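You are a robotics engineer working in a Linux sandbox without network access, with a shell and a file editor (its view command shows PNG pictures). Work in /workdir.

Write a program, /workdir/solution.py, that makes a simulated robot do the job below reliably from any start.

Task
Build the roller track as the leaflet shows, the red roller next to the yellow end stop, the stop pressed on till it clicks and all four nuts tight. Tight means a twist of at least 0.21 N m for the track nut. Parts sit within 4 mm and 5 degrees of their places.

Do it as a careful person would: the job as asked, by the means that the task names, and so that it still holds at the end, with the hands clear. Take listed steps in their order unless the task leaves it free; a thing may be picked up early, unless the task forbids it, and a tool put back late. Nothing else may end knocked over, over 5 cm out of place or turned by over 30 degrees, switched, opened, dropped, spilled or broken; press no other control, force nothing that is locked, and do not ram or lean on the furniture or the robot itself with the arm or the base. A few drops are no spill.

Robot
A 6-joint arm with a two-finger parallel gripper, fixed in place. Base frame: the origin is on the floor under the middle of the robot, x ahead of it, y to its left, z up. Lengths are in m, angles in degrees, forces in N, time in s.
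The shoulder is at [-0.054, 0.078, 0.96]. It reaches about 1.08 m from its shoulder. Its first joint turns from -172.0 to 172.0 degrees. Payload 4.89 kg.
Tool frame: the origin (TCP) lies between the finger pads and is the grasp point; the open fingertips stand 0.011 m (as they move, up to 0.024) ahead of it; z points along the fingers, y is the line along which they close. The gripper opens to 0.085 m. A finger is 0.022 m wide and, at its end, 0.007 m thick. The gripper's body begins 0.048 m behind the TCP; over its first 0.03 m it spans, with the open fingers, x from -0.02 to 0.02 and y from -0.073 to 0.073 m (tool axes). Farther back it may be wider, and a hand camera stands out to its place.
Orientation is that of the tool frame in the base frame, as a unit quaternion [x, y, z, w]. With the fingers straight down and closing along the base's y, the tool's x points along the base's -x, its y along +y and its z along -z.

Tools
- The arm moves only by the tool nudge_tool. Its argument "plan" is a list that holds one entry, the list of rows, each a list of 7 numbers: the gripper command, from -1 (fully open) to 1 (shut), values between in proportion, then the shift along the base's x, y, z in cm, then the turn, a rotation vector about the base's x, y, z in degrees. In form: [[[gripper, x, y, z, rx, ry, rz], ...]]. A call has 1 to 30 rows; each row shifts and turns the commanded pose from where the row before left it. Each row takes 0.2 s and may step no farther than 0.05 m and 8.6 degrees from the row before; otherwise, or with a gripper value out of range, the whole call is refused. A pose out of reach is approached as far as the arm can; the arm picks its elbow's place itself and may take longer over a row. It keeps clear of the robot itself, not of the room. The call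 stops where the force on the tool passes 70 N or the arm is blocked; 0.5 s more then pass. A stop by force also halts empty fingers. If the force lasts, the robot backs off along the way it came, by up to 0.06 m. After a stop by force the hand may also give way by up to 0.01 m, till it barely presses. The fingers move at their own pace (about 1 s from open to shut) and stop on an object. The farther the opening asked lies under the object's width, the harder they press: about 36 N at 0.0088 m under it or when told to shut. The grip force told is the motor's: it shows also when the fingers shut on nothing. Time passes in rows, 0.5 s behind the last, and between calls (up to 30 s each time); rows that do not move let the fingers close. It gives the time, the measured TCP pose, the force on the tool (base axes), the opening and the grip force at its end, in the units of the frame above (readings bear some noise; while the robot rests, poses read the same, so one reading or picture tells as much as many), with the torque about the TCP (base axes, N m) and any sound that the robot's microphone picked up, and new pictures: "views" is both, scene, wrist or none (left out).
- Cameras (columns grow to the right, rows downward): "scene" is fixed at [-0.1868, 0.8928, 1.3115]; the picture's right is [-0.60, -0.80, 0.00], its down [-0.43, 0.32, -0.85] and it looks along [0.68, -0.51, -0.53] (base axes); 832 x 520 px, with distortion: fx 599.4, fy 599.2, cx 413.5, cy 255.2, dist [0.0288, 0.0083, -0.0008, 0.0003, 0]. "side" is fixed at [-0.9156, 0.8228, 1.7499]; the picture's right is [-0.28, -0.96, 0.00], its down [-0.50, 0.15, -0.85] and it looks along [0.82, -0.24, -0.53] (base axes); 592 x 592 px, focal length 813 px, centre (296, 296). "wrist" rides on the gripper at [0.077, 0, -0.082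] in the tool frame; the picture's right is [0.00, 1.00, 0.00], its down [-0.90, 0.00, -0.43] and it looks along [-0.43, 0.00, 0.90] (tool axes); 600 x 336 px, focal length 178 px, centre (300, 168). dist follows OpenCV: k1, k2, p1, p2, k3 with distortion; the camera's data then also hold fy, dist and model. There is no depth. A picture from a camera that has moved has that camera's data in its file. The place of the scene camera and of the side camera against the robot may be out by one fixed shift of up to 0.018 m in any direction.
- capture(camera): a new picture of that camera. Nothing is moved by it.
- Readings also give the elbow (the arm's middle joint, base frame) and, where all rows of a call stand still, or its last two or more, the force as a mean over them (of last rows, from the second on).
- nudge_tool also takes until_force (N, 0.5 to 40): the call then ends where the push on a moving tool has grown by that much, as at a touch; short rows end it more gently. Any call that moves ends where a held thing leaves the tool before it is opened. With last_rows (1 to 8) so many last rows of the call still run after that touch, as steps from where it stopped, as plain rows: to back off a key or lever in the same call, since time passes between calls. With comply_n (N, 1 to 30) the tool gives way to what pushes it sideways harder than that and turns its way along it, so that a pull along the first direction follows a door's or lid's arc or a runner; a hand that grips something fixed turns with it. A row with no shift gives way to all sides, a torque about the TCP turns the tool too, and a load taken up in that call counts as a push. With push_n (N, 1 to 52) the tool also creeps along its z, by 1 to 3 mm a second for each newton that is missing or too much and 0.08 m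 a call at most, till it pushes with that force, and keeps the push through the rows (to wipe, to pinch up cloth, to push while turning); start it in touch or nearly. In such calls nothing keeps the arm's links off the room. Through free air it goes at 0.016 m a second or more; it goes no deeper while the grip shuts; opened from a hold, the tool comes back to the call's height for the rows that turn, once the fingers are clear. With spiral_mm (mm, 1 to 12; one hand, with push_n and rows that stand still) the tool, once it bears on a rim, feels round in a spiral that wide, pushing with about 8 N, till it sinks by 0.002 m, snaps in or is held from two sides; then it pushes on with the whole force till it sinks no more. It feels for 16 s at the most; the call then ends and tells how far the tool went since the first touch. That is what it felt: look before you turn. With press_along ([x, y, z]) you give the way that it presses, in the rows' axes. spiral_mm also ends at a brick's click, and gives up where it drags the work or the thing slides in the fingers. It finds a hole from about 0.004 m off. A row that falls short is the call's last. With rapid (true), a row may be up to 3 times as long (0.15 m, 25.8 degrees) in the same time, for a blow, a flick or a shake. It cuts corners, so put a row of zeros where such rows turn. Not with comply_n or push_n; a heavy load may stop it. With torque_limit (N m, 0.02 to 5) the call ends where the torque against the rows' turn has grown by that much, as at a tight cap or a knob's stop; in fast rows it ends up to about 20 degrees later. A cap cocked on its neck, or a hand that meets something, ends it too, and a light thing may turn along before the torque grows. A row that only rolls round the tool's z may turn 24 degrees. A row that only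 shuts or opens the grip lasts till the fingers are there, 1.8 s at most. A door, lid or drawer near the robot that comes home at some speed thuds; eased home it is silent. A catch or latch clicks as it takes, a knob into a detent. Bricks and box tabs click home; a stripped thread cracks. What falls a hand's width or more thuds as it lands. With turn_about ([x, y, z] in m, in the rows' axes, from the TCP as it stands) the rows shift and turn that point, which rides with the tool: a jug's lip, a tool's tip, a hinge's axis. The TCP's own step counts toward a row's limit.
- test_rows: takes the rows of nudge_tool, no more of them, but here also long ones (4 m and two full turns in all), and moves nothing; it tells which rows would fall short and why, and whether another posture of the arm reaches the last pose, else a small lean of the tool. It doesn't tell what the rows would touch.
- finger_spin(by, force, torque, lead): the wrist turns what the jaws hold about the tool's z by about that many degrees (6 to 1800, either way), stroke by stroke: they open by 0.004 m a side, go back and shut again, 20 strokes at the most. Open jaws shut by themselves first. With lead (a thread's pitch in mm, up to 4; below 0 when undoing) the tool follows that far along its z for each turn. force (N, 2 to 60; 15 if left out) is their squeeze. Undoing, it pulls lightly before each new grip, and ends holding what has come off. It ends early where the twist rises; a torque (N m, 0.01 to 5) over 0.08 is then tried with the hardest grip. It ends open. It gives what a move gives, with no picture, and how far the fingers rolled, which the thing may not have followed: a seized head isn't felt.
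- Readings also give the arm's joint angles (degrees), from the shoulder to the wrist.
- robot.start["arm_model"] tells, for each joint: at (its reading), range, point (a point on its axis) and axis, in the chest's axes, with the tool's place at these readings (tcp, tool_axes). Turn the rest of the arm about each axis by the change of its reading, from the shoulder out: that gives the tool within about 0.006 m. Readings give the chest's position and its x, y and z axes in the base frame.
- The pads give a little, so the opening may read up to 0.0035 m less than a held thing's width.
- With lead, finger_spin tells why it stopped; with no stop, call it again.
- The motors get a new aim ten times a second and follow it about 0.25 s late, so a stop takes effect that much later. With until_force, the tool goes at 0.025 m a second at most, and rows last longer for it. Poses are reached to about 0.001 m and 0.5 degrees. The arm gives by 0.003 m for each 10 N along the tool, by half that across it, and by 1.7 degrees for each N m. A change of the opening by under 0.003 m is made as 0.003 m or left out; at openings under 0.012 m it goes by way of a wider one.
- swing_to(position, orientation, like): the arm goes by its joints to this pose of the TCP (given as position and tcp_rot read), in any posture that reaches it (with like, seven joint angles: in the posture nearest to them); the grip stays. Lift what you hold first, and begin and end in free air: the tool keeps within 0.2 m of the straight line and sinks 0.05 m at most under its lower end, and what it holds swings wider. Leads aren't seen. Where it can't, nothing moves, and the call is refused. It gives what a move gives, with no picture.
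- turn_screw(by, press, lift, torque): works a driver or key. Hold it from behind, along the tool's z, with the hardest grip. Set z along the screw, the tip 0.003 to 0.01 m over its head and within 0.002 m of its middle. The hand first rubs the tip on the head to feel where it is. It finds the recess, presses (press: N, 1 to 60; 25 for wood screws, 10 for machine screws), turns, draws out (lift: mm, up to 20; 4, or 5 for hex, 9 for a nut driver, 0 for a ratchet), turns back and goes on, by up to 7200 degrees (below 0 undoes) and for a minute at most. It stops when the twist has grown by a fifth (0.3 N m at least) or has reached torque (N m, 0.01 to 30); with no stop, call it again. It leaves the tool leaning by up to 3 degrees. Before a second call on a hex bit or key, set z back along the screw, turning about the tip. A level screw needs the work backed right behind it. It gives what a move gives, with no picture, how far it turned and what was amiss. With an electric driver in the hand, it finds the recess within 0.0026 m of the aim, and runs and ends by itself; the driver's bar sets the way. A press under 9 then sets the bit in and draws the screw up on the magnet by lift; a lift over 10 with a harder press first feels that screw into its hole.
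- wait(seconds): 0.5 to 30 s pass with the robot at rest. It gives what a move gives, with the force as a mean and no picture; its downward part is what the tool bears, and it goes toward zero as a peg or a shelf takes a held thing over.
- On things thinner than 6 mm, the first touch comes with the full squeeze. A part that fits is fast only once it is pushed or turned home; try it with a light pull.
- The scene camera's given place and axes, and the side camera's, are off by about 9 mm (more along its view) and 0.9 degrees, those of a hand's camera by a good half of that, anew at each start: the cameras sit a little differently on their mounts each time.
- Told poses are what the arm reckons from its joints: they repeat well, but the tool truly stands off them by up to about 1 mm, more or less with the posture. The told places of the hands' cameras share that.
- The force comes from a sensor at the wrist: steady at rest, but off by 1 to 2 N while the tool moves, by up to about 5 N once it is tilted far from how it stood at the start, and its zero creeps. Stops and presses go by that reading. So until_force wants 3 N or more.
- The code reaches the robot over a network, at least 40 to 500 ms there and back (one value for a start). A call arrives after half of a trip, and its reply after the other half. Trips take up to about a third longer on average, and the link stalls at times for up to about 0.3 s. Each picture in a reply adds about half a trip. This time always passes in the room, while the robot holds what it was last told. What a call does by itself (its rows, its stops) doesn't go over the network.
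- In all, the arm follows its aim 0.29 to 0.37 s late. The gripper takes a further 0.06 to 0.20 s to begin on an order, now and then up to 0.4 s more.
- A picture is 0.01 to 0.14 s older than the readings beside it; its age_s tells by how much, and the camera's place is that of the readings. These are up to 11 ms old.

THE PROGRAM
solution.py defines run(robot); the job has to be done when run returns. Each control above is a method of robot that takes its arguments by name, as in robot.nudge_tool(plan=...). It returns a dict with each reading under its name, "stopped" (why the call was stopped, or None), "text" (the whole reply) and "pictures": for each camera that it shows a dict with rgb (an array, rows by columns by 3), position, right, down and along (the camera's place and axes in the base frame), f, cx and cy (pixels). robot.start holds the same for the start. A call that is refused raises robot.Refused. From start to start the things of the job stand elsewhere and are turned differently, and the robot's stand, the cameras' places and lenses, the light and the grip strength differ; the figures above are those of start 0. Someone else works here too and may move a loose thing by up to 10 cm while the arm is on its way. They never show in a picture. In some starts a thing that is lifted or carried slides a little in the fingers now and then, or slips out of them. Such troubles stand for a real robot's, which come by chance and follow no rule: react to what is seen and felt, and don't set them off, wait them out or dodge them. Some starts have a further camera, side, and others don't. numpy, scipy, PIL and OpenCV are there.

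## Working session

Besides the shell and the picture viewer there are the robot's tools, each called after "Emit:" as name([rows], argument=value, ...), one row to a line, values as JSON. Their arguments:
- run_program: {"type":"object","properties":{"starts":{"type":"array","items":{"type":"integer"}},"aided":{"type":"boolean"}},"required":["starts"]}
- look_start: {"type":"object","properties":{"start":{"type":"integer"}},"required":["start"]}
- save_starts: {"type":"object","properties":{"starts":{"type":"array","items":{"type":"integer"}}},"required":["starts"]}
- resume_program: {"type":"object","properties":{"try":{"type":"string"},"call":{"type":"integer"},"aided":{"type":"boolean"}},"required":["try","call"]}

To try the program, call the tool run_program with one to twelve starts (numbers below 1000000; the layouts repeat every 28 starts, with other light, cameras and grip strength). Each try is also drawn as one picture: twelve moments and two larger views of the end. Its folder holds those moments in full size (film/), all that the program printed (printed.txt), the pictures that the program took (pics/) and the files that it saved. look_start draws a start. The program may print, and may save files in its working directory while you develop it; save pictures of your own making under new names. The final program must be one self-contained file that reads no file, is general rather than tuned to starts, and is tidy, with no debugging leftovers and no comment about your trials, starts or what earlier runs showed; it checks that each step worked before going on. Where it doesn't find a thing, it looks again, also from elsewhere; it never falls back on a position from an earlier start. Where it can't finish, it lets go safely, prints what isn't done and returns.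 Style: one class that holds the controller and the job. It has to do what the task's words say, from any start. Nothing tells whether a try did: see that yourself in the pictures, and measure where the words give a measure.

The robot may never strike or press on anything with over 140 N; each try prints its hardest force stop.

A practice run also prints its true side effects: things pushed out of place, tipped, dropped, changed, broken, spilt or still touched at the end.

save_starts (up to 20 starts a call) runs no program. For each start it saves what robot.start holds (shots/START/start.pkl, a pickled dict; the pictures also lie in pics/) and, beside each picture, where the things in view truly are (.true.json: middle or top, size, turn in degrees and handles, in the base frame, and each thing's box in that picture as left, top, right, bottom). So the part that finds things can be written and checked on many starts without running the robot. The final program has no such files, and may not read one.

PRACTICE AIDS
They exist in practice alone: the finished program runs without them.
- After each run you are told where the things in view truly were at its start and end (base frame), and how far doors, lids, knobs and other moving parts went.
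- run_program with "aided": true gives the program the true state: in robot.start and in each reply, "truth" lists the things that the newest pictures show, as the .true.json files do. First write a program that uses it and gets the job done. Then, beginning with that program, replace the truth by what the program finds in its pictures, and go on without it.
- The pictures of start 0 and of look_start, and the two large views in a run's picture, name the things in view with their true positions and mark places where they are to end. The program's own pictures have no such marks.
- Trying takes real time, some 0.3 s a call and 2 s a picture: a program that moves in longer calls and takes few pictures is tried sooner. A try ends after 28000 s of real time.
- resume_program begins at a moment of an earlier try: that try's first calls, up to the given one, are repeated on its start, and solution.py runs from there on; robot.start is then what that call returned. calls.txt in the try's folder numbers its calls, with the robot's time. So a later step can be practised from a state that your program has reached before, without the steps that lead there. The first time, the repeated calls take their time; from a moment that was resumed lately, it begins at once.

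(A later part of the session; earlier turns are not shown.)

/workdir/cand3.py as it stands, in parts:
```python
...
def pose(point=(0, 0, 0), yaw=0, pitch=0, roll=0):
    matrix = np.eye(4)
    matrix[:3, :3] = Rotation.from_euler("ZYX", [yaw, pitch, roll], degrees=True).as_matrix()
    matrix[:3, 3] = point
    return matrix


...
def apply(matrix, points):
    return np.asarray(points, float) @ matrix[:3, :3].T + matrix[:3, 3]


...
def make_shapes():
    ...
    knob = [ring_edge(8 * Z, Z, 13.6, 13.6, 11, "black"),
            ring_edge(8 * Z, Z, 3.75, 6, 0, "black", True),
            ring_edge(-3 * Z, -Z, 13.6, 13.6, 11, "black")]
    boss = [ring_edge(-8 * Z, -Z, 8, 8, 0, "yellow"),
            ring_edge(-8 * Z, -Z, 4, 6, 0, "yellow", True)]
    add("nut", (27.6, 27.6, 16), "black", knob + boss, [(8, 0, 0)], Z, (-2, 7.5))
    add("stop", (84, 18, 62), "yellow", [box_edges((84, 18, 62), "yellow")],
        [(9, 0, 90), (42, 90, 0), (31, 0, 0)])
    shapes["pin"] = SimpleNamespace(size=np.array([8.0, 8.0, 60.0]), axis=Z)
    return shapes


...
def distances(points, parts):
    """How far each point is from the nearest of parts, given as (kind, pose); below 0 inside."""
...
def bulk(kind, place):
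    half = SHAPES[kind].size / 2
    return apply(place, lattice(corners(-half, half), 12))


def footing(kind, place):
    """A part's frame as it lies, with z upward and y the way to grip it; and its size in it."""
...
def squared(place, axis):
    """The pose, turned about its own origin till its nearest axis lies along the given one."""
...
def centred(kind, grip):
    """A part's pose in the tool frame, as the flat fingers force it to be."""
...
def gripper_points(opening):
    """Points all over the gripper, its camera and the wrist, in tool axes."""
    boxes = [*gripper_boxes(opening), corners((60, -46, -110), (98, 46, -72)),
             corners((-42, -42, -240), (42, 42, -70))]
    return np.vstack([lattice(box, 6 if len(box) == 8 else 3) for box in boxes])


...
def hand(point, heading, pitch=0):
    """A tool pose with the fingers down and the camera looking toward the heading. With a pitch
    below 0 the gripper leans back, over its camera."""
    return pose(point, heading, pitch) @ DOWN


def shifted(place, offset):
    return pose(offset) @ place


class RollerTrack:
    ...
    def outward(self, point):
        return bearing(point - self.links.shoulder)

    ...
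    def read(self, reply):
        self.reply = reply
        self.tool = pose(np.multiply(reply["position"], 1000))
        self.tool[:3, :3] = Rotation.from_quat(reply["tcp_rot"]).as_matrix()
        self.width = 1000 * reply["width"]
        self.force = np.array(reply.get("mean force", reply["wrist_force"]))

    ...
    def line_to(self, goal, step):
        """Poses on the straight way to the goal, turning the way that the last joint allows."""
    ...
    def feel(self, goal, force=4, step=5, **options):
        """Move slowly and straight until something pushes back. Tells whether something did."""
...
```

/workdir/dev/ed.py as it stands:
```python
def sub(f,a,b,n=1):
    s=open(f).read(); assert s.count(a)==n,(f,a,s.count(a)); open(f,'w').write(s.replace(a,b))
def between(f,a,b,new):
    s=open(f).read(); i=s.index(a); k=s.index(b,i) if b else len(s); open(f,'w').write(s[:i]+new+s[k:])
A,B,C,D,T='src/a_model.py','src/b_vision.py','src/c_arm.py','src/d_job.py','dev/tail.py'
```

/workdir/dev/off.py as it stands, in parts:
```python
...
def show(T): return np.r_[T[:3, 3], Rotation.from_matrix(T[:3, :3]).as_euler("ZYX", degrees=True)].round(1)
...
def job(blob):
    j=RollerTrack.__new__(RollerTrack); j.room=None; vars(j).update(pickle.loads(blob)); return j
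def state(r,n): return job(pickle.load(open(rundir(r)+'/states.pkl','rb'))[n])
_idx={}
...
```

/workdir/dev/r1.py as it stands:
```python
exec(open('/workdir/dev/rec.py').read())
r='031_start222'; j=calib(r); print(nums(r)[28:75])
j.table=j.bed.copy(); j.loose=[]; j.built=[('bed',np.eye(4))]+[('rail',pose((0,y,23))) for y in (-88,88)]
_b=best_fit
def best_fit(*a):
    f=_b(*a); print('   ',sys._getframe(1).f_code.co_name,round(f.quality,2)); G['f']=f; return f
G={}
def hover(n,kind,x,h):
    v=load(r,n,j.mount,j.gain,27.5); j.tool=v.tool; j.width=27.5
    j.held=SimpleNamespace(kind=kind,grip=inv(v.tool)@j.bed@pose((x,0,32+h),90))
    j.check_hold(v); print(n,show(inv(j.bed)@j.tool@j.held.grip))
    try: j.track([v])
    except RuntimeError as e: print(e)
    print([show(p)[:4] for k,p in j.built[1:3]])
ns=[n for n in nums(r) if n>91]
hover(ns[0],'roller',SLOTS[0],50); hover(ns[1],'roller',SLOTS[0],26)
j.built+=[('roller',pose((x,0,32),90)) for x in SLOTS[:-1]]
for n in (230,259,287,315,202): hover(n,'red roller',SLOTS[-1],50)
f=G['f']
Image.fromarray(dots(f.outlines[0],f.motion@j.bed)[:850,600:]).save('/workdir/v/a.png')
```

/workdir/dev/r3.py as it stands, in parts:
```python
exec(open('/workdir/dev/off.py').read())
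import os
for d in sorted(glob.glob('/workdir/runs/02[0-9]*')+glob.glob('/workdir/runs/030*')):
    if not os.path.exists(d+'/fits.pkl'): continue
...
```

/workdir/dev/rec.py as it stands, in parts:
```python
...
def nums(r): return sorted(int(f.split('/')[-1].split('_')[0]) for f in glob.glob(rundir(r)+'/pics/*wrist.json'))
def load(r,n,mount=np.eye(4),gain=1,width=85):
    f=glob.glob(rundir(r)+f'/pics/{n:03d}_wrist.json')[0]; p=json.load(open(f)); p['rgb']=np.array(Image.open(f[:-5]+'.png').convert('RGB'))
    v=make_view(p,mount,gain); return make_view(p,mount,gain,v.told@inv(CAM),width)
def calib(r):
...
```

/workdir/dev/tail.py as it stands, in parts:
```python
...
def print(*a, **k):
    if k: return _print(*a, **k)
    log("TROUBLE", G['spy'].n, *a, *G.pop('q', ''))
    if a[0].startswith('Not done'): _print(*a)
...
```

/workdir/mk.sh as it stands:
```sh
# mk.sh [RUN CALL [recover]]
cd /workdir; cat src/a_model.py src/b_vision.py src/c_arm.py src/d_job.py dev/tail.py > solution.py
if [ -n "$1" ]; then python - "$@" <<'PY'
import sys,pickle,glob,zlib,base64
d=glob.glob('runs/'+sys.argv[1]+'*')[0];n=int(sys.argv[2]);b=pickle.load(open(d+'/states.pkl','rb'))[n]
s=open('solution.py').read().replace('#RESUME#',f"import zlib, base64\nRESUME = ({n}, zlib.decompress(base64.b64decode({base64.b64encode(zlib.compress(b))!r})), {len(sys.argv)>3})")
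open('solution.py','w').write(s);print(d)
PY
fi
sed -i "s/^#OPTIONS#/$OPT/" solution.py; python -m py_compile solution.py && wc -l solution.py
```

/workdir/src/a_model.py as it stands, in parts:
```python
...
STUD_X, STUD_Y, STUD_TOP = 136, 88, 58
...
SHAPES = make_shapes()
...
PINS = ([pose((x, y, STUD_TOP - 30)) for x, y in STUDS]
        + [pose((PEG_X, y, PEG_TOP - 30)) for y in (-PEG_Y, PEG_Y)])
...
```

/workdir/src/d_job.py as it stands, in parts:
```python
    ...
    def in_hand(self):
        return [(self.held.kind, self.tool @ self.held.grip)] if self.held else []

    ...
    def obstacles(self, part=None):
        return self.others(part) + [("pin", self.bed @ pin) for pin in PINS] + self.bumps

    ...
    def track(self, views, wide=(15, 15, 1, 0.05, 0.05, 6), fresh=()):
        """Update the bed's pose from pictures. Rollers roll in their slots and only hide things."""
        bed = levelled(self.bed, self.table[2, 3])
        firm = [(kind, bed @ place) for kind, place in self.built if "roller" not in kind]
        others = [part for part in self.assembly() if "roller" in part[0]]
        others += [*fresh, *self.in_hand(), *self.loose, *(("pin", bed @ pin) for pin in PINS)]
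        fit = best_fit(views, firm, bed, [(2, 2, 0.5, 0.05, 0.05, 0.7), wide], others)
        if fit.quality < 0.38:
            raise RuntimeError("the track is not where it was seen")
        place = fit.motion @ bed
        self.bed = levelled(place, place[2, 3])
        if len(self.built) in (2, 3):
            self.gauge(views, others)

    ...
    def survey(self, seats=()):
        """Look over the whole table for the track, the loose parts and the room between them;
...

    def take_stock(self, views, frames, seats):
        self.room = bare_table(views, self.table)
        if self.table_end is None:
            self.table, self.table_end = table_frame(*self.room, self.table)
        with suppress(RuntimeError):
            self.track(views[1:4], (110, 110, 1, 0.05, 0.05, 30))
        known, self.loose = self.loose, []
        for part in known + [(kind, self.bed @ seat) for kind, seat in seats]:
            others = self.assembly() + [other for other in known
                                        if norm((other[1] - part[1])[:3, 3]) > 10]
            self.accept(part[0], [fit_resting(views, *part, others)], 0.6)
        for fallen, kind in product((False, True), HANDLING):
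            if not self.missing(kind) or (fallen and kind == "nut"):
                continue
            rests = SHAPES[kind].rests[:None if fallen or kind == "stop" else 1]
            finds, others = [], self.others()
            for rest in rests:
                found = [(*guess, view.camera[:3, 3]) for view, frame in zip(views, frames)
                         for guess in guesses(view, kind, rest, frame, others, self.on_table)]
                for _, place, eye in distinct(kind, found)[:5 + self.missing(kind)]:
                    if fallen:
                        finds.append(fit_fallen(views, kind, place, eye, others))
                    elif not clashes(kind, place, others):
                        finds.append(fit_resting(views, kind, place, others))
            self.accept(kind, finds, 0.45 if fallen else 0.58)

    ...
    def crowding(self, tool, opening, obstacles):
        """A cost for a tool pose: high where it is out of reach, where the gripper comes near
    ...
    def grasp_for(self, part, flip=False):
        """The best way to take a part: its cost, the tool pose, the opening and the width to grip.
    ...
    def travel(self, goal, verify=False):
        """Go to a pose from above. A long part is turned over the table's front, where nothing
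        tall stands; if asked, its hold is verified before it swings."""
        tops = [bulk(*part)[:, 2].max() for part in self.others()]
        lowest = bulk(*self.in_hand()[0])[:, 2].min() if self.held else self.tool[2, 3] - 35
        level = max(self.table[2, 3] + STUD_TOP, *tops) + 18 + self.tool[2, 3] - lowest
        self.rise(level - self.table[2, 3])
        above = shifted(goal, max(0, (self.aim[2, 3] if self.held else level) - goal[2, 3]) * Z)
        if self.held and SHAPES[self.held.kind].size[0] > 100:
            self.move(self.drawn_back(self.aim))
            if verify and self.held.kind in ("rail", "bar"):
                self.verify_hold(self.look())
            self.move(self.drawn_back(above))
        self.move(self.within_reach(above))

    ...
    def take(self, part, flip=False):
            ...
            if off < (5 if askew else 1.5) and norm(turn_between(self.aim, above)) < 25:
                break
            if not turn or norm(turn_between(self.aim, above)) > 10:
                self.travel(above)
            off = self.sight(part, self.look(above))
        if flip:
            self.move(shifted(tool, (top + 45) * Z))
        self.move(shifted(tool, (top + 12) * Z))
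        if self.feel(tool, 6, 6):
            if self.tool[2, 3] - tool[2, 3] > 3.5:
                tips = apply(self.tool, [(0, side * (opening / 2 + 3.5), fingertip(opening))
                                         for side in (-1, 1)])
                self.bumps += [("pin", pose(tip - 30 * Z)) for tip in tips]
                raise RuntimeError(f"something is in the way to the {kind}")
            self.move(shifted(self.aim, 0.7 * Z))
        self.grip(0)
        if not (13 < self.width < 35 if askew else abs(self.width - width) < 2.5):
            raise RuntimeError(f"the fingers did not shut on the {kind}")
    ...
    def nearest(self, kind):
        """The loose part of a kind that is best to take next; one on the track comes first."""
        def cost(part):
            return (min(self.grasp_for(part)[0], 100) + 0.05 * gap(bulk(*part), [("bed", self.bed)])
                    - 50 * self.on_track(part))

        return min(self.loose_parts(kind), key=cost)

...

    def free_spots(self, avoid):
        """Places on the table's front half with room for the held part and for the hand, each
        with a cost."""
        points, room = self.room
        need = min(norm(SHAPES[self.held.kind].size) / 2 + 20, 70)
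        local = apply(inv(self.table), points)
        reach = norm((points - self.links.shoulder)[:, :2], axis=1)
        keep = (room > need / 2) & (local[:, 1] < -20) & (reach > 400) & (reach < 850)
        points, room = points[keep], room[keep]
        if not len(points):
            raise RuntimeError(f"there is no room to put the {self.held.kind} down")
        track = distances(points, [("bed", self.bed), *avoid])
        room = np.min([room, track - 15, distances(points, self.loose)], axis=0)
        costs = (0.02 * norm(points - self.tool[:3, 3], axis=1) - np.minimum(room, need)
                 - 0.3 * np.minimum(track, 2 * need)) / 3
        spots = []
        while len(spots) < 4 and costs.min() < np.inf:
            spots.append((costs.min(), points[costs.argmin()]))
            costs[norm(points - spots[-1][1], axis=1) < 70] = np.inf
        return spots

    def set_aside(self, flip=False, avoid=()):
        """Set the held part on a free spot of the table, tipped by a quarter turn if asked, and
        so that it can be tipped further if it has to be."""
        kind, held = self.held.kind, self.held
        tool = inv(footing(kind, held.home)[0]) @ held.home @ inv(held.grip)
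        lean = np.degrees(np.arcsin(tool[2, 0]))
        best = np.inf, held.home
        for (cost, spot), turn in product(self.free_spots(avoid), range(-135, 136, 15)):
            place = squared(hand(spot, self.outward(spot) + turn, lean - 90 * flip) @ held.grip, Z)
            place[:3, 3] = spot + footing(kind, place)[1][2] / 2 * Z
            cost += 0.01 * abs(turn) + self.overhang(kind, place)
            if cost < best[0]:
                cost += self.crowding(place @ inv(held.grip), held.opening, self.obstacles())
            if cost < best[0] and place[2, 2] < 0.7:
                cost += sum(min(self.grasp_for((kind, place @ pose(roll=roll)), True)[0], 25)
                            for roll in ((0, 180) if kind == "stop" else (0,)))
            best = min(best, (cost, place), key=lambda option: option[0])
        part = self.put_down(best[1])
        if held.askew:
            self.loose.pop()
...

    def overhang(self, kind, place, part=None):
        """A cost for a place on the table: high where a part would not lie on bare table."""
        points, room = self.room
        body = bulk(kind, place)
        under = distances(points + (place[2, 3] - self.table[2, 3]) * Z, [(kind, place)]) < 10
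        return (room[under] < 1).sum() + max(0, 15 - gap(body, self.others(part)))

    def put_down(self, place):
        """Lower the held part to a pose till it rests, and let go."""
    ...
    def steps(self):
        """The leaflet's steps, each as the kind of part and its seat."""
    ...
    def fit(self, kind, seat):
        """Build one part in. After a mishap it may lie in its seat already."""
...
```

View /workdir/v/a.png

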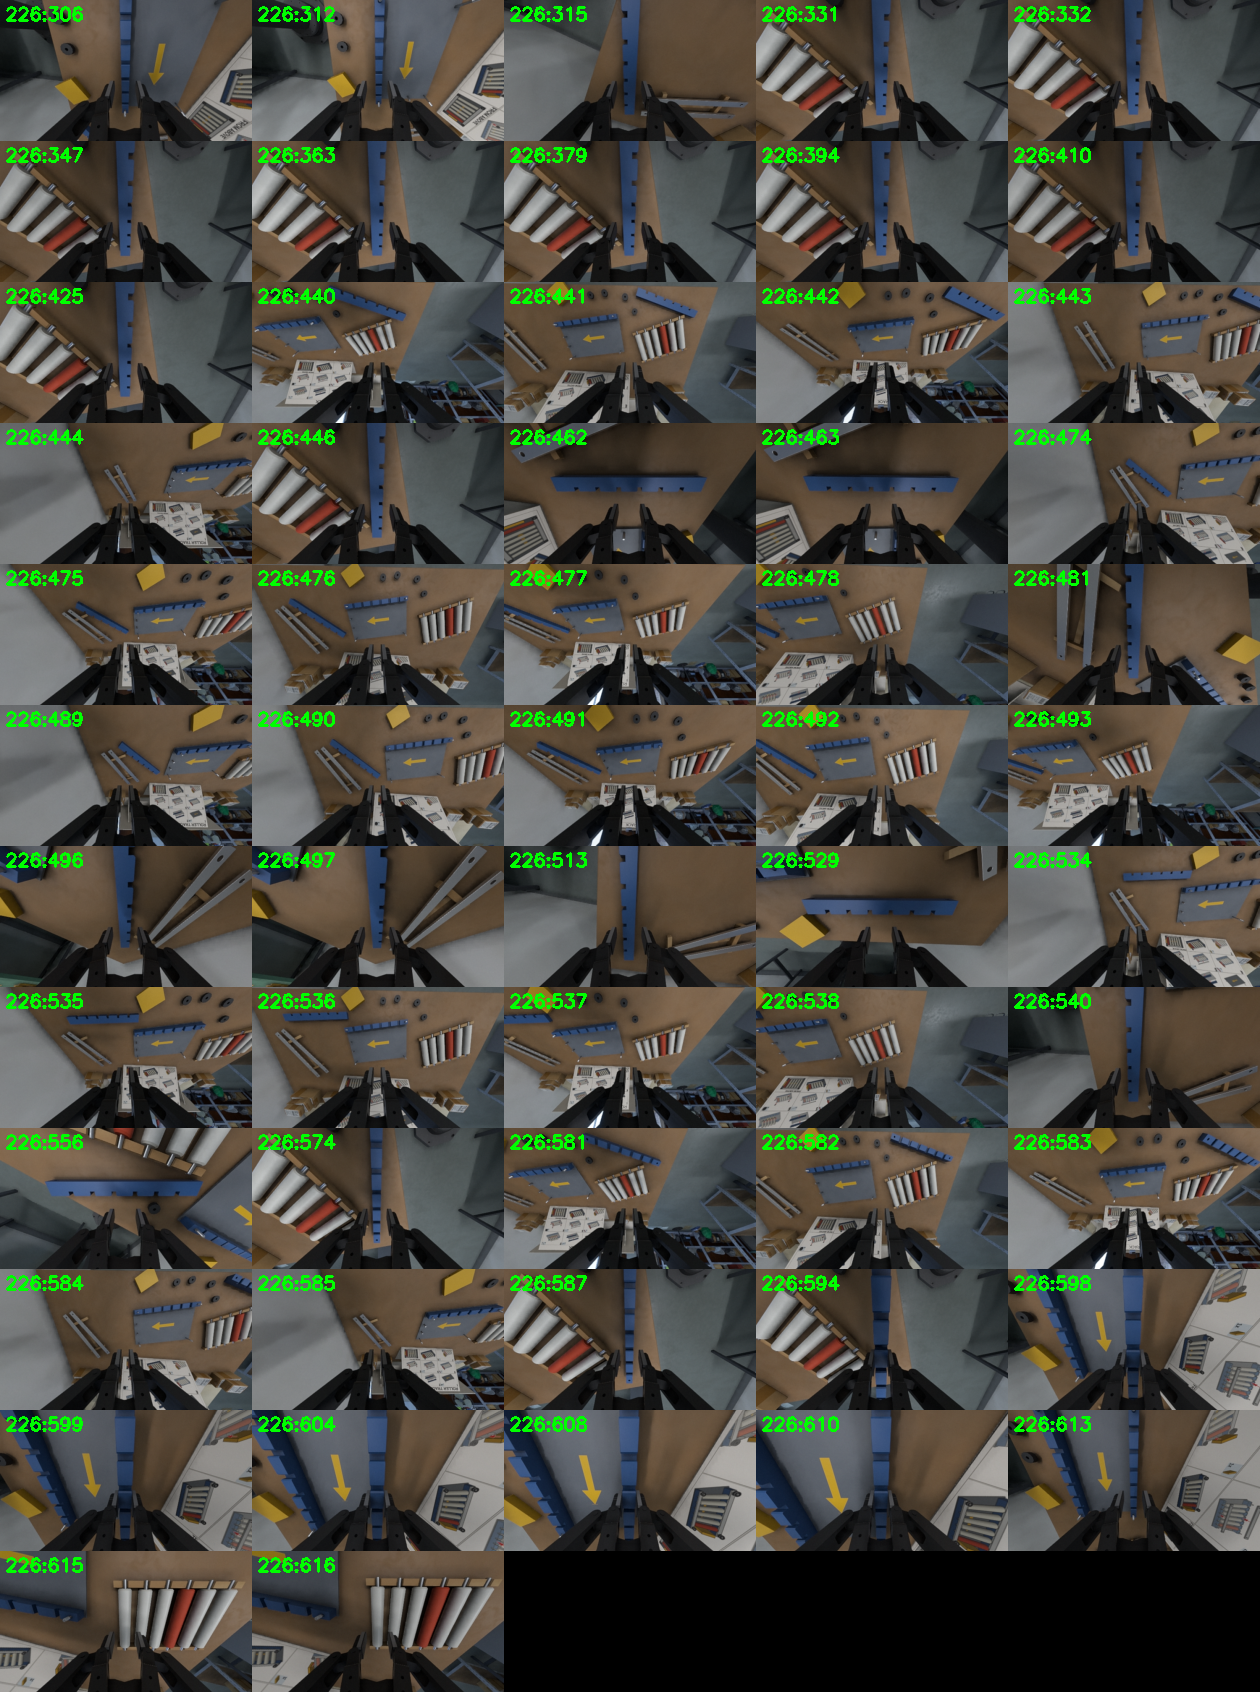

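```bash
cd /workdir && python - <<'E'
exec(open('dev/ed.py').read())
sub(D,'''        others += [*fresh, *self.in_hand(), *self.loose, *(("pin", bed @ pin) for pin in PINS)]
''','''        others += [*fresh, *self.in_hand(), *self.loose, *(("pin", bed @ pin) for pin in PINS)]
        others += [("axle", place) for kind, place in others if "roller" in kind]
''')
sub(A,'''    shapes["pin"] = SimpleNamespace(size=np.array([8.0, 8.0, 60.0]), axis=Z)
''','''    shapes["pin"] = SimpleNamespace(size=np.array([8.0, 8.0, 60.0]), axis=Z)
    shapes["axle"] = SimpleNamespace(size=np.array([196.0, 10.0, 16.0]), axis=X)
''')
sub(D,'''        lowest = bulk(*self.in_hand()[0])[:, 2].min() if self.held else self.tool[2, 3] - 35
        level = max(self.table[2, 3] + STUD_TOP, *tops) + 18 + self.tool[2, 3] - lowest
''','''        body = gripper_points(self.opening)
        if self.held:
            body = np.vstack([body, bulk(self.held.kind, self.held.grip)])
        hangs = [-(body @ place[2, :3]).min() for place in [self.tool, *self.line_to(goal, 42)]]
        level = max(self.table[2, 3] + STUD_TOP, *tops) + 18 + max(35, *hangs)
''')
sub(D,'''        """Go to a pose from above. A long part is turned over the table's front, where nothing
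        tall stands; if asked, its hold is verified before it swings."""''','''        """Go to a pose from above, so high that all clears however the hand tips on the way. A
        long part is turned over the table's front, where nothing tall stands; if asked, its hold
        is verified before it swings."""''')
E
python dev/r1.py | grep track
cat > dev/r4.py <<'E'
# offline: how well is a rail on its side put down for tipping?
exec(open('/workdir/dev/off.py').read())
import os
J=[]
for d in sorted(glob.glob('/workdir/runs/02[3-5]*')+glob.glob('/workdir/runs/030*')):
    if not os.path.exists(d+'/states.pkl'): continue
    S=pickle.load(open(d+'/states.pkl','rb'))
    for n in sorted(S):
        j=job(S[n])
        if j.room is not None and len(j.built)==2 and j.held is None and any(k=='rail' for k,p in j.loose): J.append((d[-3:],S[n])); break
def grab(j,part,flip):
    cost,tool,opening,width=j.grasp_for(part,flip)
    if tool is None: return False
    j.loose=[o for o in j.loose if o is not part]; j.tool=j.aim=tool
    j.held=SimpleNamespace(kind=part[0],grip=centred(part[0],inv(tool)@part[1]),askew=False,opening=opening,width=0); j.held.home=tool@j.held.grip; return True
def put(j):
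    def f(place):
        j.note=(j.overhang(j.held.kind,place),j.crowding(place@inv(j.held.grip),j.held.opening,j.obstacles()))
        part=j.held.kind,place; j.held=None; j.loose.append(part); return part
    j.put_down=f
bad=0;N=0;t0=time.time()
for name,blob in J:
  for roll in (90,-90):
    j=job(blob); put(j); part=[p for p in j.loose if p[0]=='rail'][0]; part[1][:]=shifted(part[1],-5*Z)@pose(roll=roll); out=[]
    for k in range(3):
        c=j.grasp_for(part,True)[0]; flip=c<12
        if not grab(j,part,flip): out.append('nograsp'); break
        part=j.set_aside(flip); out.append((round(float(c)),'->',show(inv(j.table)@part[1])[[0,1,3]].round().astype(int).tolist(),np.round(j.note).tolist()))
        if flip: break
    N+=1; ok=part[1][2,2]>.9; bad+=not ok
    if not ok or max(max(o[3]) for o in out if o!='nograsp')>3: print(name,roll,ok,*out)
print(bad,N,time.time()-t0)
E
python dev/r4.py
```

```text
    track 0.78
    track 0.97
    track 0.49
    track 0.44
    track 0.44
    track 0.4
    track 0.43Traceback (most recent call last):
  File "/workdir/dev/r4.py", line 28, in <module>
    part=j.set_aside(flip); out.append((round(float(c)),'->',show(inv(j.table)@part[1])[[0,1,3]].round().astype(int).tolist(),np.round(j.note).tolist()))
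                                        ~~~~~^^^^^^^^^^
OverflowError: cannot convert float infinity to integer
```

```bash
cd /workdir && python - <<'E'
exec(open('dev/ed.py').read())
sub(D,'''        if fit.quality < 0.38:
            raise RuntimeError("the track is not where it was seen")
        place = fit.motion @ bed
''','''        place = fit.motion @ bed
        if fit.quality < (0.38 if norm((place - bed)[:3, 3]) > 3 else 0.3):
            raise RuntimeError("the track is not where it was seen")
''')
E
sed -i 's/round(float(c))/round(min(float(c),999))/' dev/r4.py; python dev/r4.py
```

```text
129 90 True (999, '->', [240, -184, -11], [14.0, 5.0]) (4, '->', [240, -184, 169], [7.0, 0.0])
129 -90 True (999, '->', [240, -184, 169], [14.0, 0.0]) (4, '->', [240, -184, -11], [7.0, 0.0])
130 90 True (999, '->', [-290, -150, -15], [8.0, 0.0]) (4, '->', [-297, -182, -164], [0.0, 0.0])
132 90 False (999, '->', [-418, -150, 137], [0.0, 0.0]) (112, '->', [-418, -150, 137], [0.0, 0.0]) (112, '->', [-418, -150, 137], [0.0, 0.0])
132 -90 False (57, '->', [-418, -150, 137], [0.0, 0.0]) (54, '->', [-418, -150, 137], [0.0, 0.0]) (54, '->', [-418, -150, 137], [0.0, 0.0])
133 90 True (999, '->', [-340, -110, 30], [5.0, 0.0]) (7, '->', [-436, -116, -173], [0.0, 0.0])
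134 90 False (999, '->', [364, -196, 14], [9.0, 0.0]) (14, '->', [364, -196, 14], [9.0, 0.0]) (14, '->', [364, -196, 14], [9.0, 0.0])
134 -90 False (32, '->', [364, -196, 14], [9.0, 0.0]) (13, '->', [364, -196, 14], [9.0, 0.0]) (13, '->', [364, -196, 14], [9.0, 0.0])
135 90 True (999, '->', [-312, -167, 41], [10.0, 0.0]) (4, '->', [-311, -191, 162], [0.0, 0.0])
137 90 True (999, '->', [304, -221, -1], [7.0, 0.0]) (4, '->', [375, -234, 174], [0.0, 0.0])
139 90 True (999, '->', [286, -214, 15], [7.0, 0.0]) (4, '->', [294, -205, -166], [0.0, 0.0])
139 -90 True (57, '->', [286, -214, -165], [7.0, 0.0]) (4, '->', [294, -205, 14], [0.0, 0.0])
141 90 False (999, '->', [366, -193, 23], [12.0, 0.0]) (14, '->', [366, -193, 23], [12.0, 0.0]) (14, '->', [366, -193, 23], [12.0, 0.0])
142 90 True (999, '->', [-264, -203, -176], [16.0, 0.0]) (2, '->', [-346, -189, -170], [0.0, 0.0])
144 90 False (999, '->', [201, -192, 161], [17.0, 0.0]) (999, '->', [201, -192, 161], [17.0, 0.0]) (999, '->', [201, -192, 161], [17.0, 0.0])
144 -90 False (47, '->', [201, -192, 161], [17.0, 0.0]) (999, '->', [201, -192, 161], [17.0, 0.0]) (999, '->', [201, -192, 161], [17.0, 0.0])
145 90 True (999, '->', [-316, -200, -14], [6.0, 0.0]) (4, '->', [-324, -200, -164], [0.0, 0.0])
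145 -90 True (21, '->', [-316, -200, 166], [6.0, 0.0]) (4, '->', [-324, -200, 16], [0.0, 0.0])
7 42 22.466156244277954
```

```bash
cd /workdir && python - <<'E'
exec(open('dev/ed.py').read())
between(D,'    def free_spots(self, avoid):','    def overhang(', '''    def free_spots(self, avoid):
        """Places on the table's front half with room for the held part and for the hand, each
        with a cost. A long part fits few of them, so more are given."""
        points, room = self.room
        size = norm(SHAPES[self.held.kind].size)
        need = min(size / 2 + 20, 70)
        local = apply(inv(self.table), points)
        reach = norm((points - self.links.shoulder)[:, :2], axis=1)
        keep = (room > need / 2) & (local[:, 1] < -20) & (reach > 400) & (reach < 850)
        points, room = points[keep], room[keep]
        if not len(points):
            raise RuntimeError(f"there is no room to put the {self.held.kind} down")
        track = distances(points, [("bed", self.bed), *avoid])
        room = np.min([room, track - 15, distances(points, self.loose)], axis=0)
        costs = (0.02 * norm(points - self.tool[:3, 3], axis=1) - np.minimum(room, need)
                 - 0.3 * np.minimum(track, 2 * need)) / 3
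        spots = []
        while len(spots) < 4 + size / 8 and costs.min() < np.inf:
            spots.append((costs.min(), points[costs.argmin()]))
            costs[norm(points - spots[-1][1], axis=1) < 35] = np.inf
        return spots

    def set_aside(self, flip=False, avoid=()):
        """Set the held part on a free spot of the table, tipped by a quarter turn if asked, and
        so that it can be tipped further if it has to be."""
        kind, held = self.held.kind, self.held
        tool = inv(footing(kind, held.home)[0]) @ held.home @ inv(held.grip)
        lean = np.degrees(np.arcsin(tool[2, 0]))
        best = np.inf, held.home
        for (cost, spot), turn in product(self.free_spots(avoid), range(-135, 136, 15)):
            place = squared(hand(spot, self.outward(spot) + turn, lean - 90 * flip) @ held.grip, Z)
            place[:3, 3] = spot + footing(kind, place)[1][2] / 2 * Z
            cost += 0.01 * abs(turn) + self.overhang(kind, place)
            if cost < best[0]:
                cost += self.crowding(place @ inv(held.grip), held.opening, self.obstacles())
            if cost < best[0] and place[2, 2] < 0.7:
                tipping = [self.grasp_for((kind, place @ pose(roll=roll)), True)[0]
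                           for roll in ((0, 180) if kind == "stop" else (0,))]
                cost += sum(effort if effort < 10 else 40 for effort in tipping)
            best = min(best, (cost, place), key=lambda option: option[0])
        part = self.put_down(best[1])
        if held.askew:
            self.loose.pop()
            self.survey()
            return self.nearest(kind)
        return part

''')
E
python dev/r4.py
```

```text
129 90 True (999, '->', [240, -184, -11], [14.0, 5.0]) (4, '->', [320, -192, 164], [0.0, 0.0])
129 -90 True (999, '->', [240, -184, 169], [14.0, 0.0]) (4, '->', [320, -192, -16], [0.0, 0.0])
132 90 True (999, '->', [-321, -181, 26], [7.0, 0.0]) (4, '->', [-353, -197, -167], [0.0, 0.0])
132 -90 True (57, '->', [-321, -181, -154], [7.0, 0.0]) (4, '->', [-353, -197, 13], [0.0, 0.0])
134 -90 True (32, '->', [331, -219, 16], [20.0, 0.0]) (3, '->', [404, -197, 12], [0.0, 0.0])
137 90 True (999, '->', [304, -221, -1], [7.0, 0.0]) (4, '->', [343, -232, 176], [0.0, 0.0])
141 90 True (999, '->', [-283, -196, 31], [7.0, 0.0]) (4, '->', [-259, -179, -167], [0.0, 0.0])
142 90 True (999, '->', [-264, -203, -176], [16.0, 0.0]) (2, '->', [-338, -188, -156], [0.0, 0.0])
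144 90 True (999, '->', [210, -142, 86], [34.0, 0.0]) (3, '->', [201, -192, 161], [8.0, 0.0])
144 -90 True (47, '->', [210, -142, 101], [35.0, 0.0]) (4, '->', [-219, -254, 16], [3.0, 0.0])
145 90 True (999, '->', [-276, -192, 27], [5.0, 0.0]) (4, '->', [-292, -192, -167], [0.0, 0.0])
145 -90 True (21, '->', [-276, -192, -153], [5.0, 0.0]) (4, '->', [-292, -192, 13], [0.0, 0.0])
0 42 142.02788758277893
```

```bash
cd /workdir && awk 'NR>1{printf "%s:%.1f ", $1, $2-p} {p=$2}' runs/031_start226/calls.txt | tr ' ' '\n' | sed -n 395,560p | tr '\n' ' '; for n in 446 462 463 474 481 489 496 513 529 534 556 574 581; do echo -n "$n "; cut -c1-170 runs/031_start226/pics/${n}_wrist.json; echo; done
```

```text
396:3.1 397:2.9 398:2.9 399:2.9 400:9.2 401:1.8 402:1.3 403:2.2 404:1.7 405:1.2 406:1.7 407:1.1 408:6.1 409:1.2 410:1.5 411:2.4 412:1.7 413:1.1 414:1.4 415:3.4 416:1.7 417:2.0 418:2.5 419:1.2 420:1.8 421:2.0 422:1.2 423:1.6 424:1.2 425:5.2 426:1.3 427:3.0 428:2.9 429:3.1 430:3.1 431:2.9 432:29.7 433:1.8 434:1.3 435:2.2 436:1.9 437:1.5 438:1.0 439:1.4 440:1.5 441:3.2 442:2.8 443:2.9 444:3.1 445:3.1 446:23.7 447:1.8 448:2.2 449:1.6 450:2.0 451:1.7 452:1.2 453:1.6 454:1.1 455:6.4 456:1.4 457:1.4 458:1.5 459:2.3 460:1.7 461:1.2 462:1.3 463:5.6 464:1.7 465:1.4 466:2.0 467:2.0 468:1.1 469:1.6 470:1.2 471:1.5 472:1.1 473:1.6 474:2.4 475:1.7 476:1.2 477:1.3 478:3.5 479:1.8 480:2.6 481:1.2 482:2.0 483:1.7 484:6.3 485:3.0 486:2.8 487:3.1 488:2.9 489:9.7 490:2.7 491:1.3 492:2.1 493:2.0 494:1.1 495:1.6 496:1.2 497:5.4 498:1.2 499:1.5 500:2.4 501:1.7 502:1.2 503:1.3 504:3.4 505:1.8 506:2.6 507:1.2 508:2.1 509:1.1 510:1.8 511:1.3 512:1.6 513:1.2 514:4.9 515:1.2 516:1.3 517:2.4 518:1.3 519:1.1 520:1.4 521:3.6 522:1.7 523:1.4 524:2.3 525:1.9 526:1.1 527:1.3 528:1.3 529:3.5 530:3.2 531:3.0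 532:3.0 533:2.8 534:14.0 535:2.6 536:1.4 537:2.1 538:1.7 539:1.2 540:1.3 541:1.2 542:1.7 543:5.1 544:1.6 545:1.7 546:2.0 547:1.9 548:1.4 549:3.7 550:1.4 551:1.7 552:1.8 553:3.7 554:1.3 555:1.8 556:3.6 557:1.7 558:1.7 559:1.2 560:1.9 561:5.0 446 {"position": [0.2975, 0.5977, 0.9123], "right": [-0.8795, -0.4757, 0.0032], "down": [-0.429, 0.7959, 0.427], "along": [-0.2057, 0.3743, -0.9042], "f": 177.5, "cx": 300.0,

462 {"position": [0.8865, 0.2767, 0.8999], "right": [-0.6249, -0.7807, 0.0005], "down": [-0.7051, 0.5648, 0.4289], "along": [-0.3351, 0.2676, -0.9034], "f": 177.5, "cx": 300.

463 {"position": [0.887, 0.2777, 0.9009], "right": [-0.6182, -0.786, 0.0006], "down": [-0.7098, 0.5585, 0.4292], "along": [-0.3377, 0.265, -0.9032], "f": 177.5, "cx": 300.0, 

474 {"position": [0.8273, 0.1751, 1.1477], "right": [-0.7084, 0.7027, -0.0661], "down": [0.6057, 0.6534, 0.454], "along": [0.3622, 0.2816, -0.8886], "f": 177.5, "cx": 300.0, 

481 {"position": [0.8713, 0.2264, 0.9126], "right": [-0.9883, -0.1508, -0.0232], "down": [-0.1463, 0.8931, 0.4254], "along": [-0.0435, 0.4238, -0.9047], "f": 177.5, "cx": 300

489 {"position": [0.7516, 0.0582, 1.0894], "right": [-0.7172, 0.6969, -0.0025], "down": [0.4675, 0.4838, 0.7399], "along": [0.5168, 0.5295, -0.6728], "f": 177.5, "cx": 300.0,

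496 {"position": [0.8461, 0.4018, 0.8902], "right": [0.9912, 0.1312, 0.018], "down": [0.0895, -0.764, 0.639], "along": [0.0976, -0.6318, -0.769], "f": 177.5, "cx": 300.0, "cy

513 {"position": [0.7273, 0.1948, 0.9104], "right": [0.5496, 0.8354, -0.0061], "down": [0.756, -0.4942, 0.4293], "along": [0.3557, -0.2405, -0.9032], "f": 177.5, "cx": 300.0,

529 {"position": [0.7955, 0.2541, 0.9001], "right": [0.7407, -0.6719, -0.0023], "down": [-0.6071, -0.6707, 0.4262], "along": [-0.2879, -0.3143, -0.9046], "f": 177.5, "cx": 30

534 {"position": [0.8284, 0.1767, 1.1474], "right": [-0.7119, 0.6993, -0.065], "down": [0.6047, 0.6573, 0.45], "along": [0.3573, 0.2809, -0.8907], "f": 177.5, "cx": 300.0, "c

556 {"position": [0.3378, 0.6885, 0.8992], "right": [0.9907, -0.1366, 0.001], "down": [-0.1236, -0.8934, 0.4319], "along": [-0.0582, -0.428, -0.9019], "f": 177.5, "cx": 300.0

574 {"position": [0.2921, 0.6026, 0.921], "right": [-0.8741, -0.4859, 0.0015], "down": [-0.4381, 0.7895, 0.4298], "along": [-0.2101, 0.375, -0.9029], "f": 177.5, "cx": 300.0,

581 {"position": [0.1796, 0.6173, 1.0895], "right": [-0.7137, 0.7004, -0.0022], "down": [0.4729, 0.4842, 0.7361], "along": [0.5166, 0.5244, -0.6769], "f": 177.5, "cx": 300.0,
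```

Emit:
resume_program(try="031_start226", call=482)

```text
start 226: the program ran to its end; ended at 1025 s after 2 calls; force stops 0; side effects: none; picture: runs/034_start226/film.png
truly, at the start (base frame, m): track bed middle [0.665, 0.551, 0.769], turned -37.0 degrees; side rail middle [0.799, 0.366, 0.755], turned 52.0 degrees; keeper bar middle [0.956, 0.288, 0.755], turned 69.0 degrees; side rail middle [0.841, 0.313, 0.755], turned 46.0 degrees; keeper bar middle [1.008, 0.267, 0.755], turned 69.0 degrees; track roller middle [0.41, 0.778, 0.76], turned -25.0 degrees; track roller middle [0.449, 0.76, 0.76], turned -25.0 degrees; track roller middle [0.488, 0.742, 0.76], turned -25.0 degrees; track roller middle [0.293, 0.833, 0.76], turned -25.0 degrees; track roller middle [0.332, 0.814, 0.76], turned -25.0 degrees; brake roller middle [0.371, 0.796, 0.76], turned -25.0 degrees; track nut middle [0.453, 0.546, 0.748], turned -44.0 degrees; track nut middle [0.384, 0.511, 0.748], turned 156.0 degrees; track nut middle [0.499, 0.468, 0.748], turned -84.0 degrees; track nut middle [0.439, 0.437, 0.748], turned 82.0 degrees; end stop middle [0.581, 0.299, 0.749], turned 86.0 degrees
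truly, at the end (base frame, m): track bed middle [0.641, 0.521, 0.769], turned -37.0 degrees; side rail middle [0.764, 0.222, 0.75], turned -42.0 degrees; keeper bar middle [0.963, 0.284, 0.755], turned 81.0 degrees; side rail middle [0.588, 0.451, 0.763], turned -37.0 degrees; keeper bar middle [1.015, 0.265, 0.755], turned 75.0 degrees; track roller middle [0.41, 0.778, 0.76], turned -25.0 degrees; track roller middle [0.45, 0.761, 0.76], turned -25.0 degrees; track roller middle [0.488, 0.742, 0.76], turned -25.0 degrees; track roller middle [0.293, 0.833, 0.76], turned -25.0 degrees; track roller middle [0.332, 0.814, 0.76], turned -25.0 degrees; brake roller middle [0.371, 0.796, 0.76], turned -25.0 degrees; track nut middle [0.392, 0.584, 0.748], turned -20.0 degrees; track nut middle [0.384, 0.511, 0.748], turned 156.0 degrees; track nut middle [0.49, 0.398, 0.748], turned -77.0 degrees; track nut middle [0.439, 0.437, 0.748], turned 82.0 degrees; end stop middle [0.581, 0.299, 0.749], turned 86.0 degrees
{'position': [0.7425, 0.1982, 0.7669], 'tcp_rot': [0.812, 0.358, 0.422, -0.186], 'width': 0.0365, 'wrist_force': [-0.2, -1.1, -0.2], 'joint angles': [-8.7, 52.7, 0.0, 109.7, 200.7, 47.1, 139.3], 'elbow': [0.395, -0.044, 1.218], 'stopped': "stopped in row 4: the force on the tool changed by as much as was asked; the commanded pose now lies on the row's line, as far along as the tool got"}
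```

```bash
cd /workdir && python - <<'E'
import cv2,glob,numpy as np
r=sorted(glob.glob('runs/*_start226'))[-1]
a=cv2.imread(sorted(glob.glob(f'{r}/pics/*scene.png'))[-1]); b=cv2.imread(sorted(glob.glob(f'{r}/pics/*wrist.png'))[-1])
b=cv2.resize(b[100:300,150:450],(832,555),interpolation=cv2.INTER_CUBIC)
cv2.imwrite('v/a.png',np.vstack([a,b]))
E
```

```text
(no output)
```

View /workdir/v/a.png

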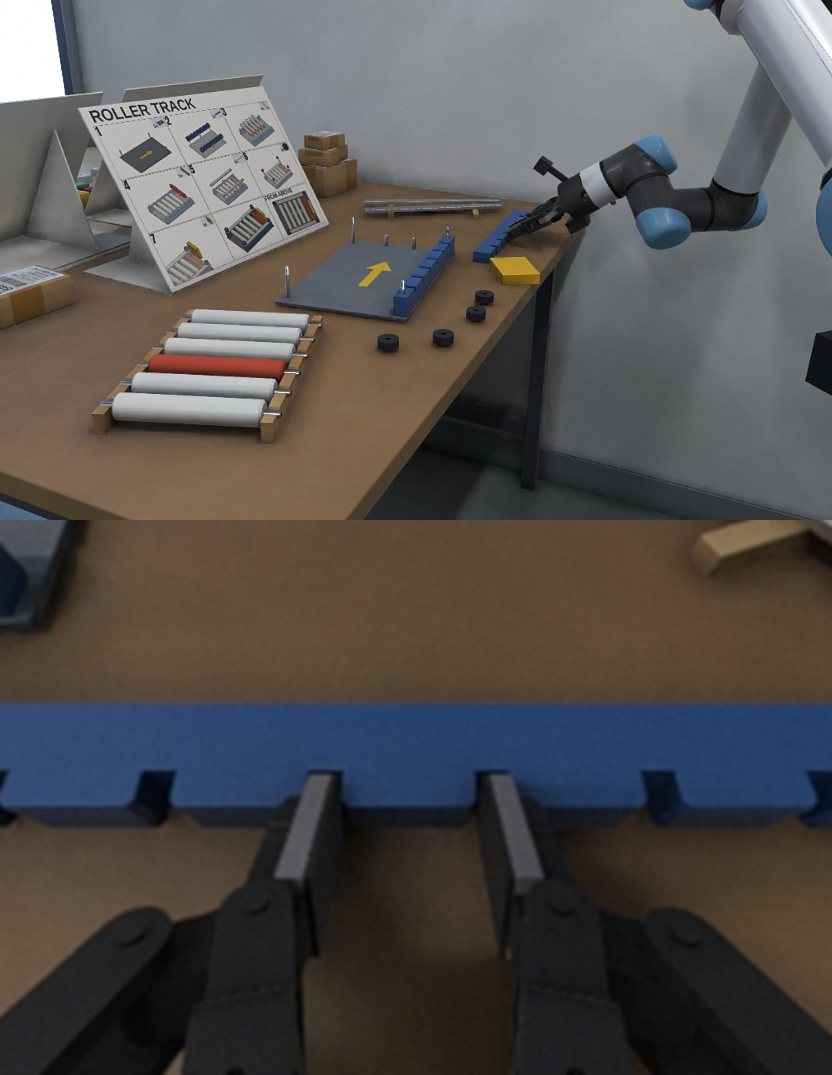

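```bash
cd /workdir && python - <<'E'
exec(open('dev/ed.py').read())
sub(D,'''        if self.feel(tool, 6, 6):
            if self.tool[2, 3] - tool[2, 3] > 3.5:''','''        if self.feel(tool, 13 if flip else 6, 6):
            if self.tool[2, 3] - tool[2, 3] > 3.5:''')
sub(D,'''        with suppress(RuntimeError):
            self.track(views[1:4], (110, 110, 1, 0.05, 0.05, 30))
''','''        self.seek_track(views[1:4])
''')
sub(D,'''    def take_stock(self, views, frames, seats):
''','''    def seek_track(self, views):
        """Search widely for the track: about its last place, then to either side of that."""
        last = self.bed
        for shift in (0, -160, 160):
            self.bed = shifted(last, shift * self.table[:3, 0])
            with suppress(RuntimeError):
                return self.track(views, (110, 110, 1, 0.05, 0.05, 30))
        self.bed = last

    def take_stock(self, views, frames, seats):
''')
E
cat > dev/r5.py <<'E'
exec(open('/workdir/dev/rec.py').read())
r='031_start223'; j=calib(r)
j.table=pose((*j.bed[:2,3],j.bed[2,3]),-90); j.loose=[]; j.held=None
j.bed=pose((841,-88,j.bed[2,3]),-87); j.built=[('bed',np.eye(4))]+j.steps()[:-1]
_b=best_fit
def best_fit(*a):
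    f=_b(*a); print('   ',round(f.quality,2),show(f.motion@a[2])[:4]); return f
N=nums(r)
for first in (595,656,679,703,726,750):
    i=min(range(len(N)),key=lambda i:abs(N[i]-first))
    while load(r,N[i]).camera[2,3]<1030: i+=1
    j.bed=pose((841,-88,j.bed[2,3]),-87); t=time.time()
    j.seek_track([load(r,n,j.mount,j.gain,12) for n in N[i+1:i+4]]); print(N[i:i+5],show(j.bed),time.time()-t)
E
python dev/r5.py
```

```text
031_start223 7 0.2534046521948783 [-4.1 -5.6 -2.1  0.2 -0.1  0.3] [922.8 -85.1 739.7 -87.3   0.    0. ]
    0.18 [ 762.4   16.9  740.9 -111.7]
    0.7 [ 794.6   97.4  741.  -111.7]
[595, 596, 597, 598, 599] [ 794.6   97.4  741.  -111.7    0.     0. ] 1.394127607345581
    0.19 [ 946.8   30.9  740.1 -116.1]
    0.64 [ 794.7   97.3  740.7 -111.7]
[663, 664, 665, 666, 667] [ 794.7   97.3  740.7 -111.7    0.     0. ] 1.3590919971466064
    0.17 [ 945.3   29.9  741.1 -116.3]
    0.66 [ 794.5   97.3  740.9 -111.7]
[686, 687, 688, 689, 691] [ 794.5   97.3  740.9 -111.7    0.     0. ] 1.4475877285003662
    0.19 [ 947.5   30.2  740.9 -115.7]
    0.65 [ 794.6   97.4  740.7 -111.7]
[710, 711, 712, 713, 714] [ 794.6   97.4  740.7 -111.7    0.     0. ] 1.3422813415527344
    0.17 [ 947.1   30.2  740.9 -115.7]
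    0.65 [ 794.6   97.5  740.8 -111.6]
[734, 735, 736, 737, 738] [ 794.6   97.5  740.8 -111.6    0.     0. ] 1.29951810836792
    0.18 [ 943.8   29.9  740.4 -117.1]
    0.65 [ 794.4   97.3  740.7 -111.7]
[757, 758, 759, 760, 761] [ 794.4   97.3  740.7 -111.7    0.     0. ] 1.3252465724945068
```

```bash
cd /workdir && python - <<'E'
exec(open('dev/ed.py').read())
sub(D,'''                return self.track(views, (110, 110, 1, 0.05, 0.05, 30))
''','''                self.track(views, (110, 110, 1, 0.05, 0.05, 30))
                return
''')
E
OPT="ONLY, TEST = [0, 1, 14], 'rail'" sh mk.sh
```

```text
1946 solution.py
```

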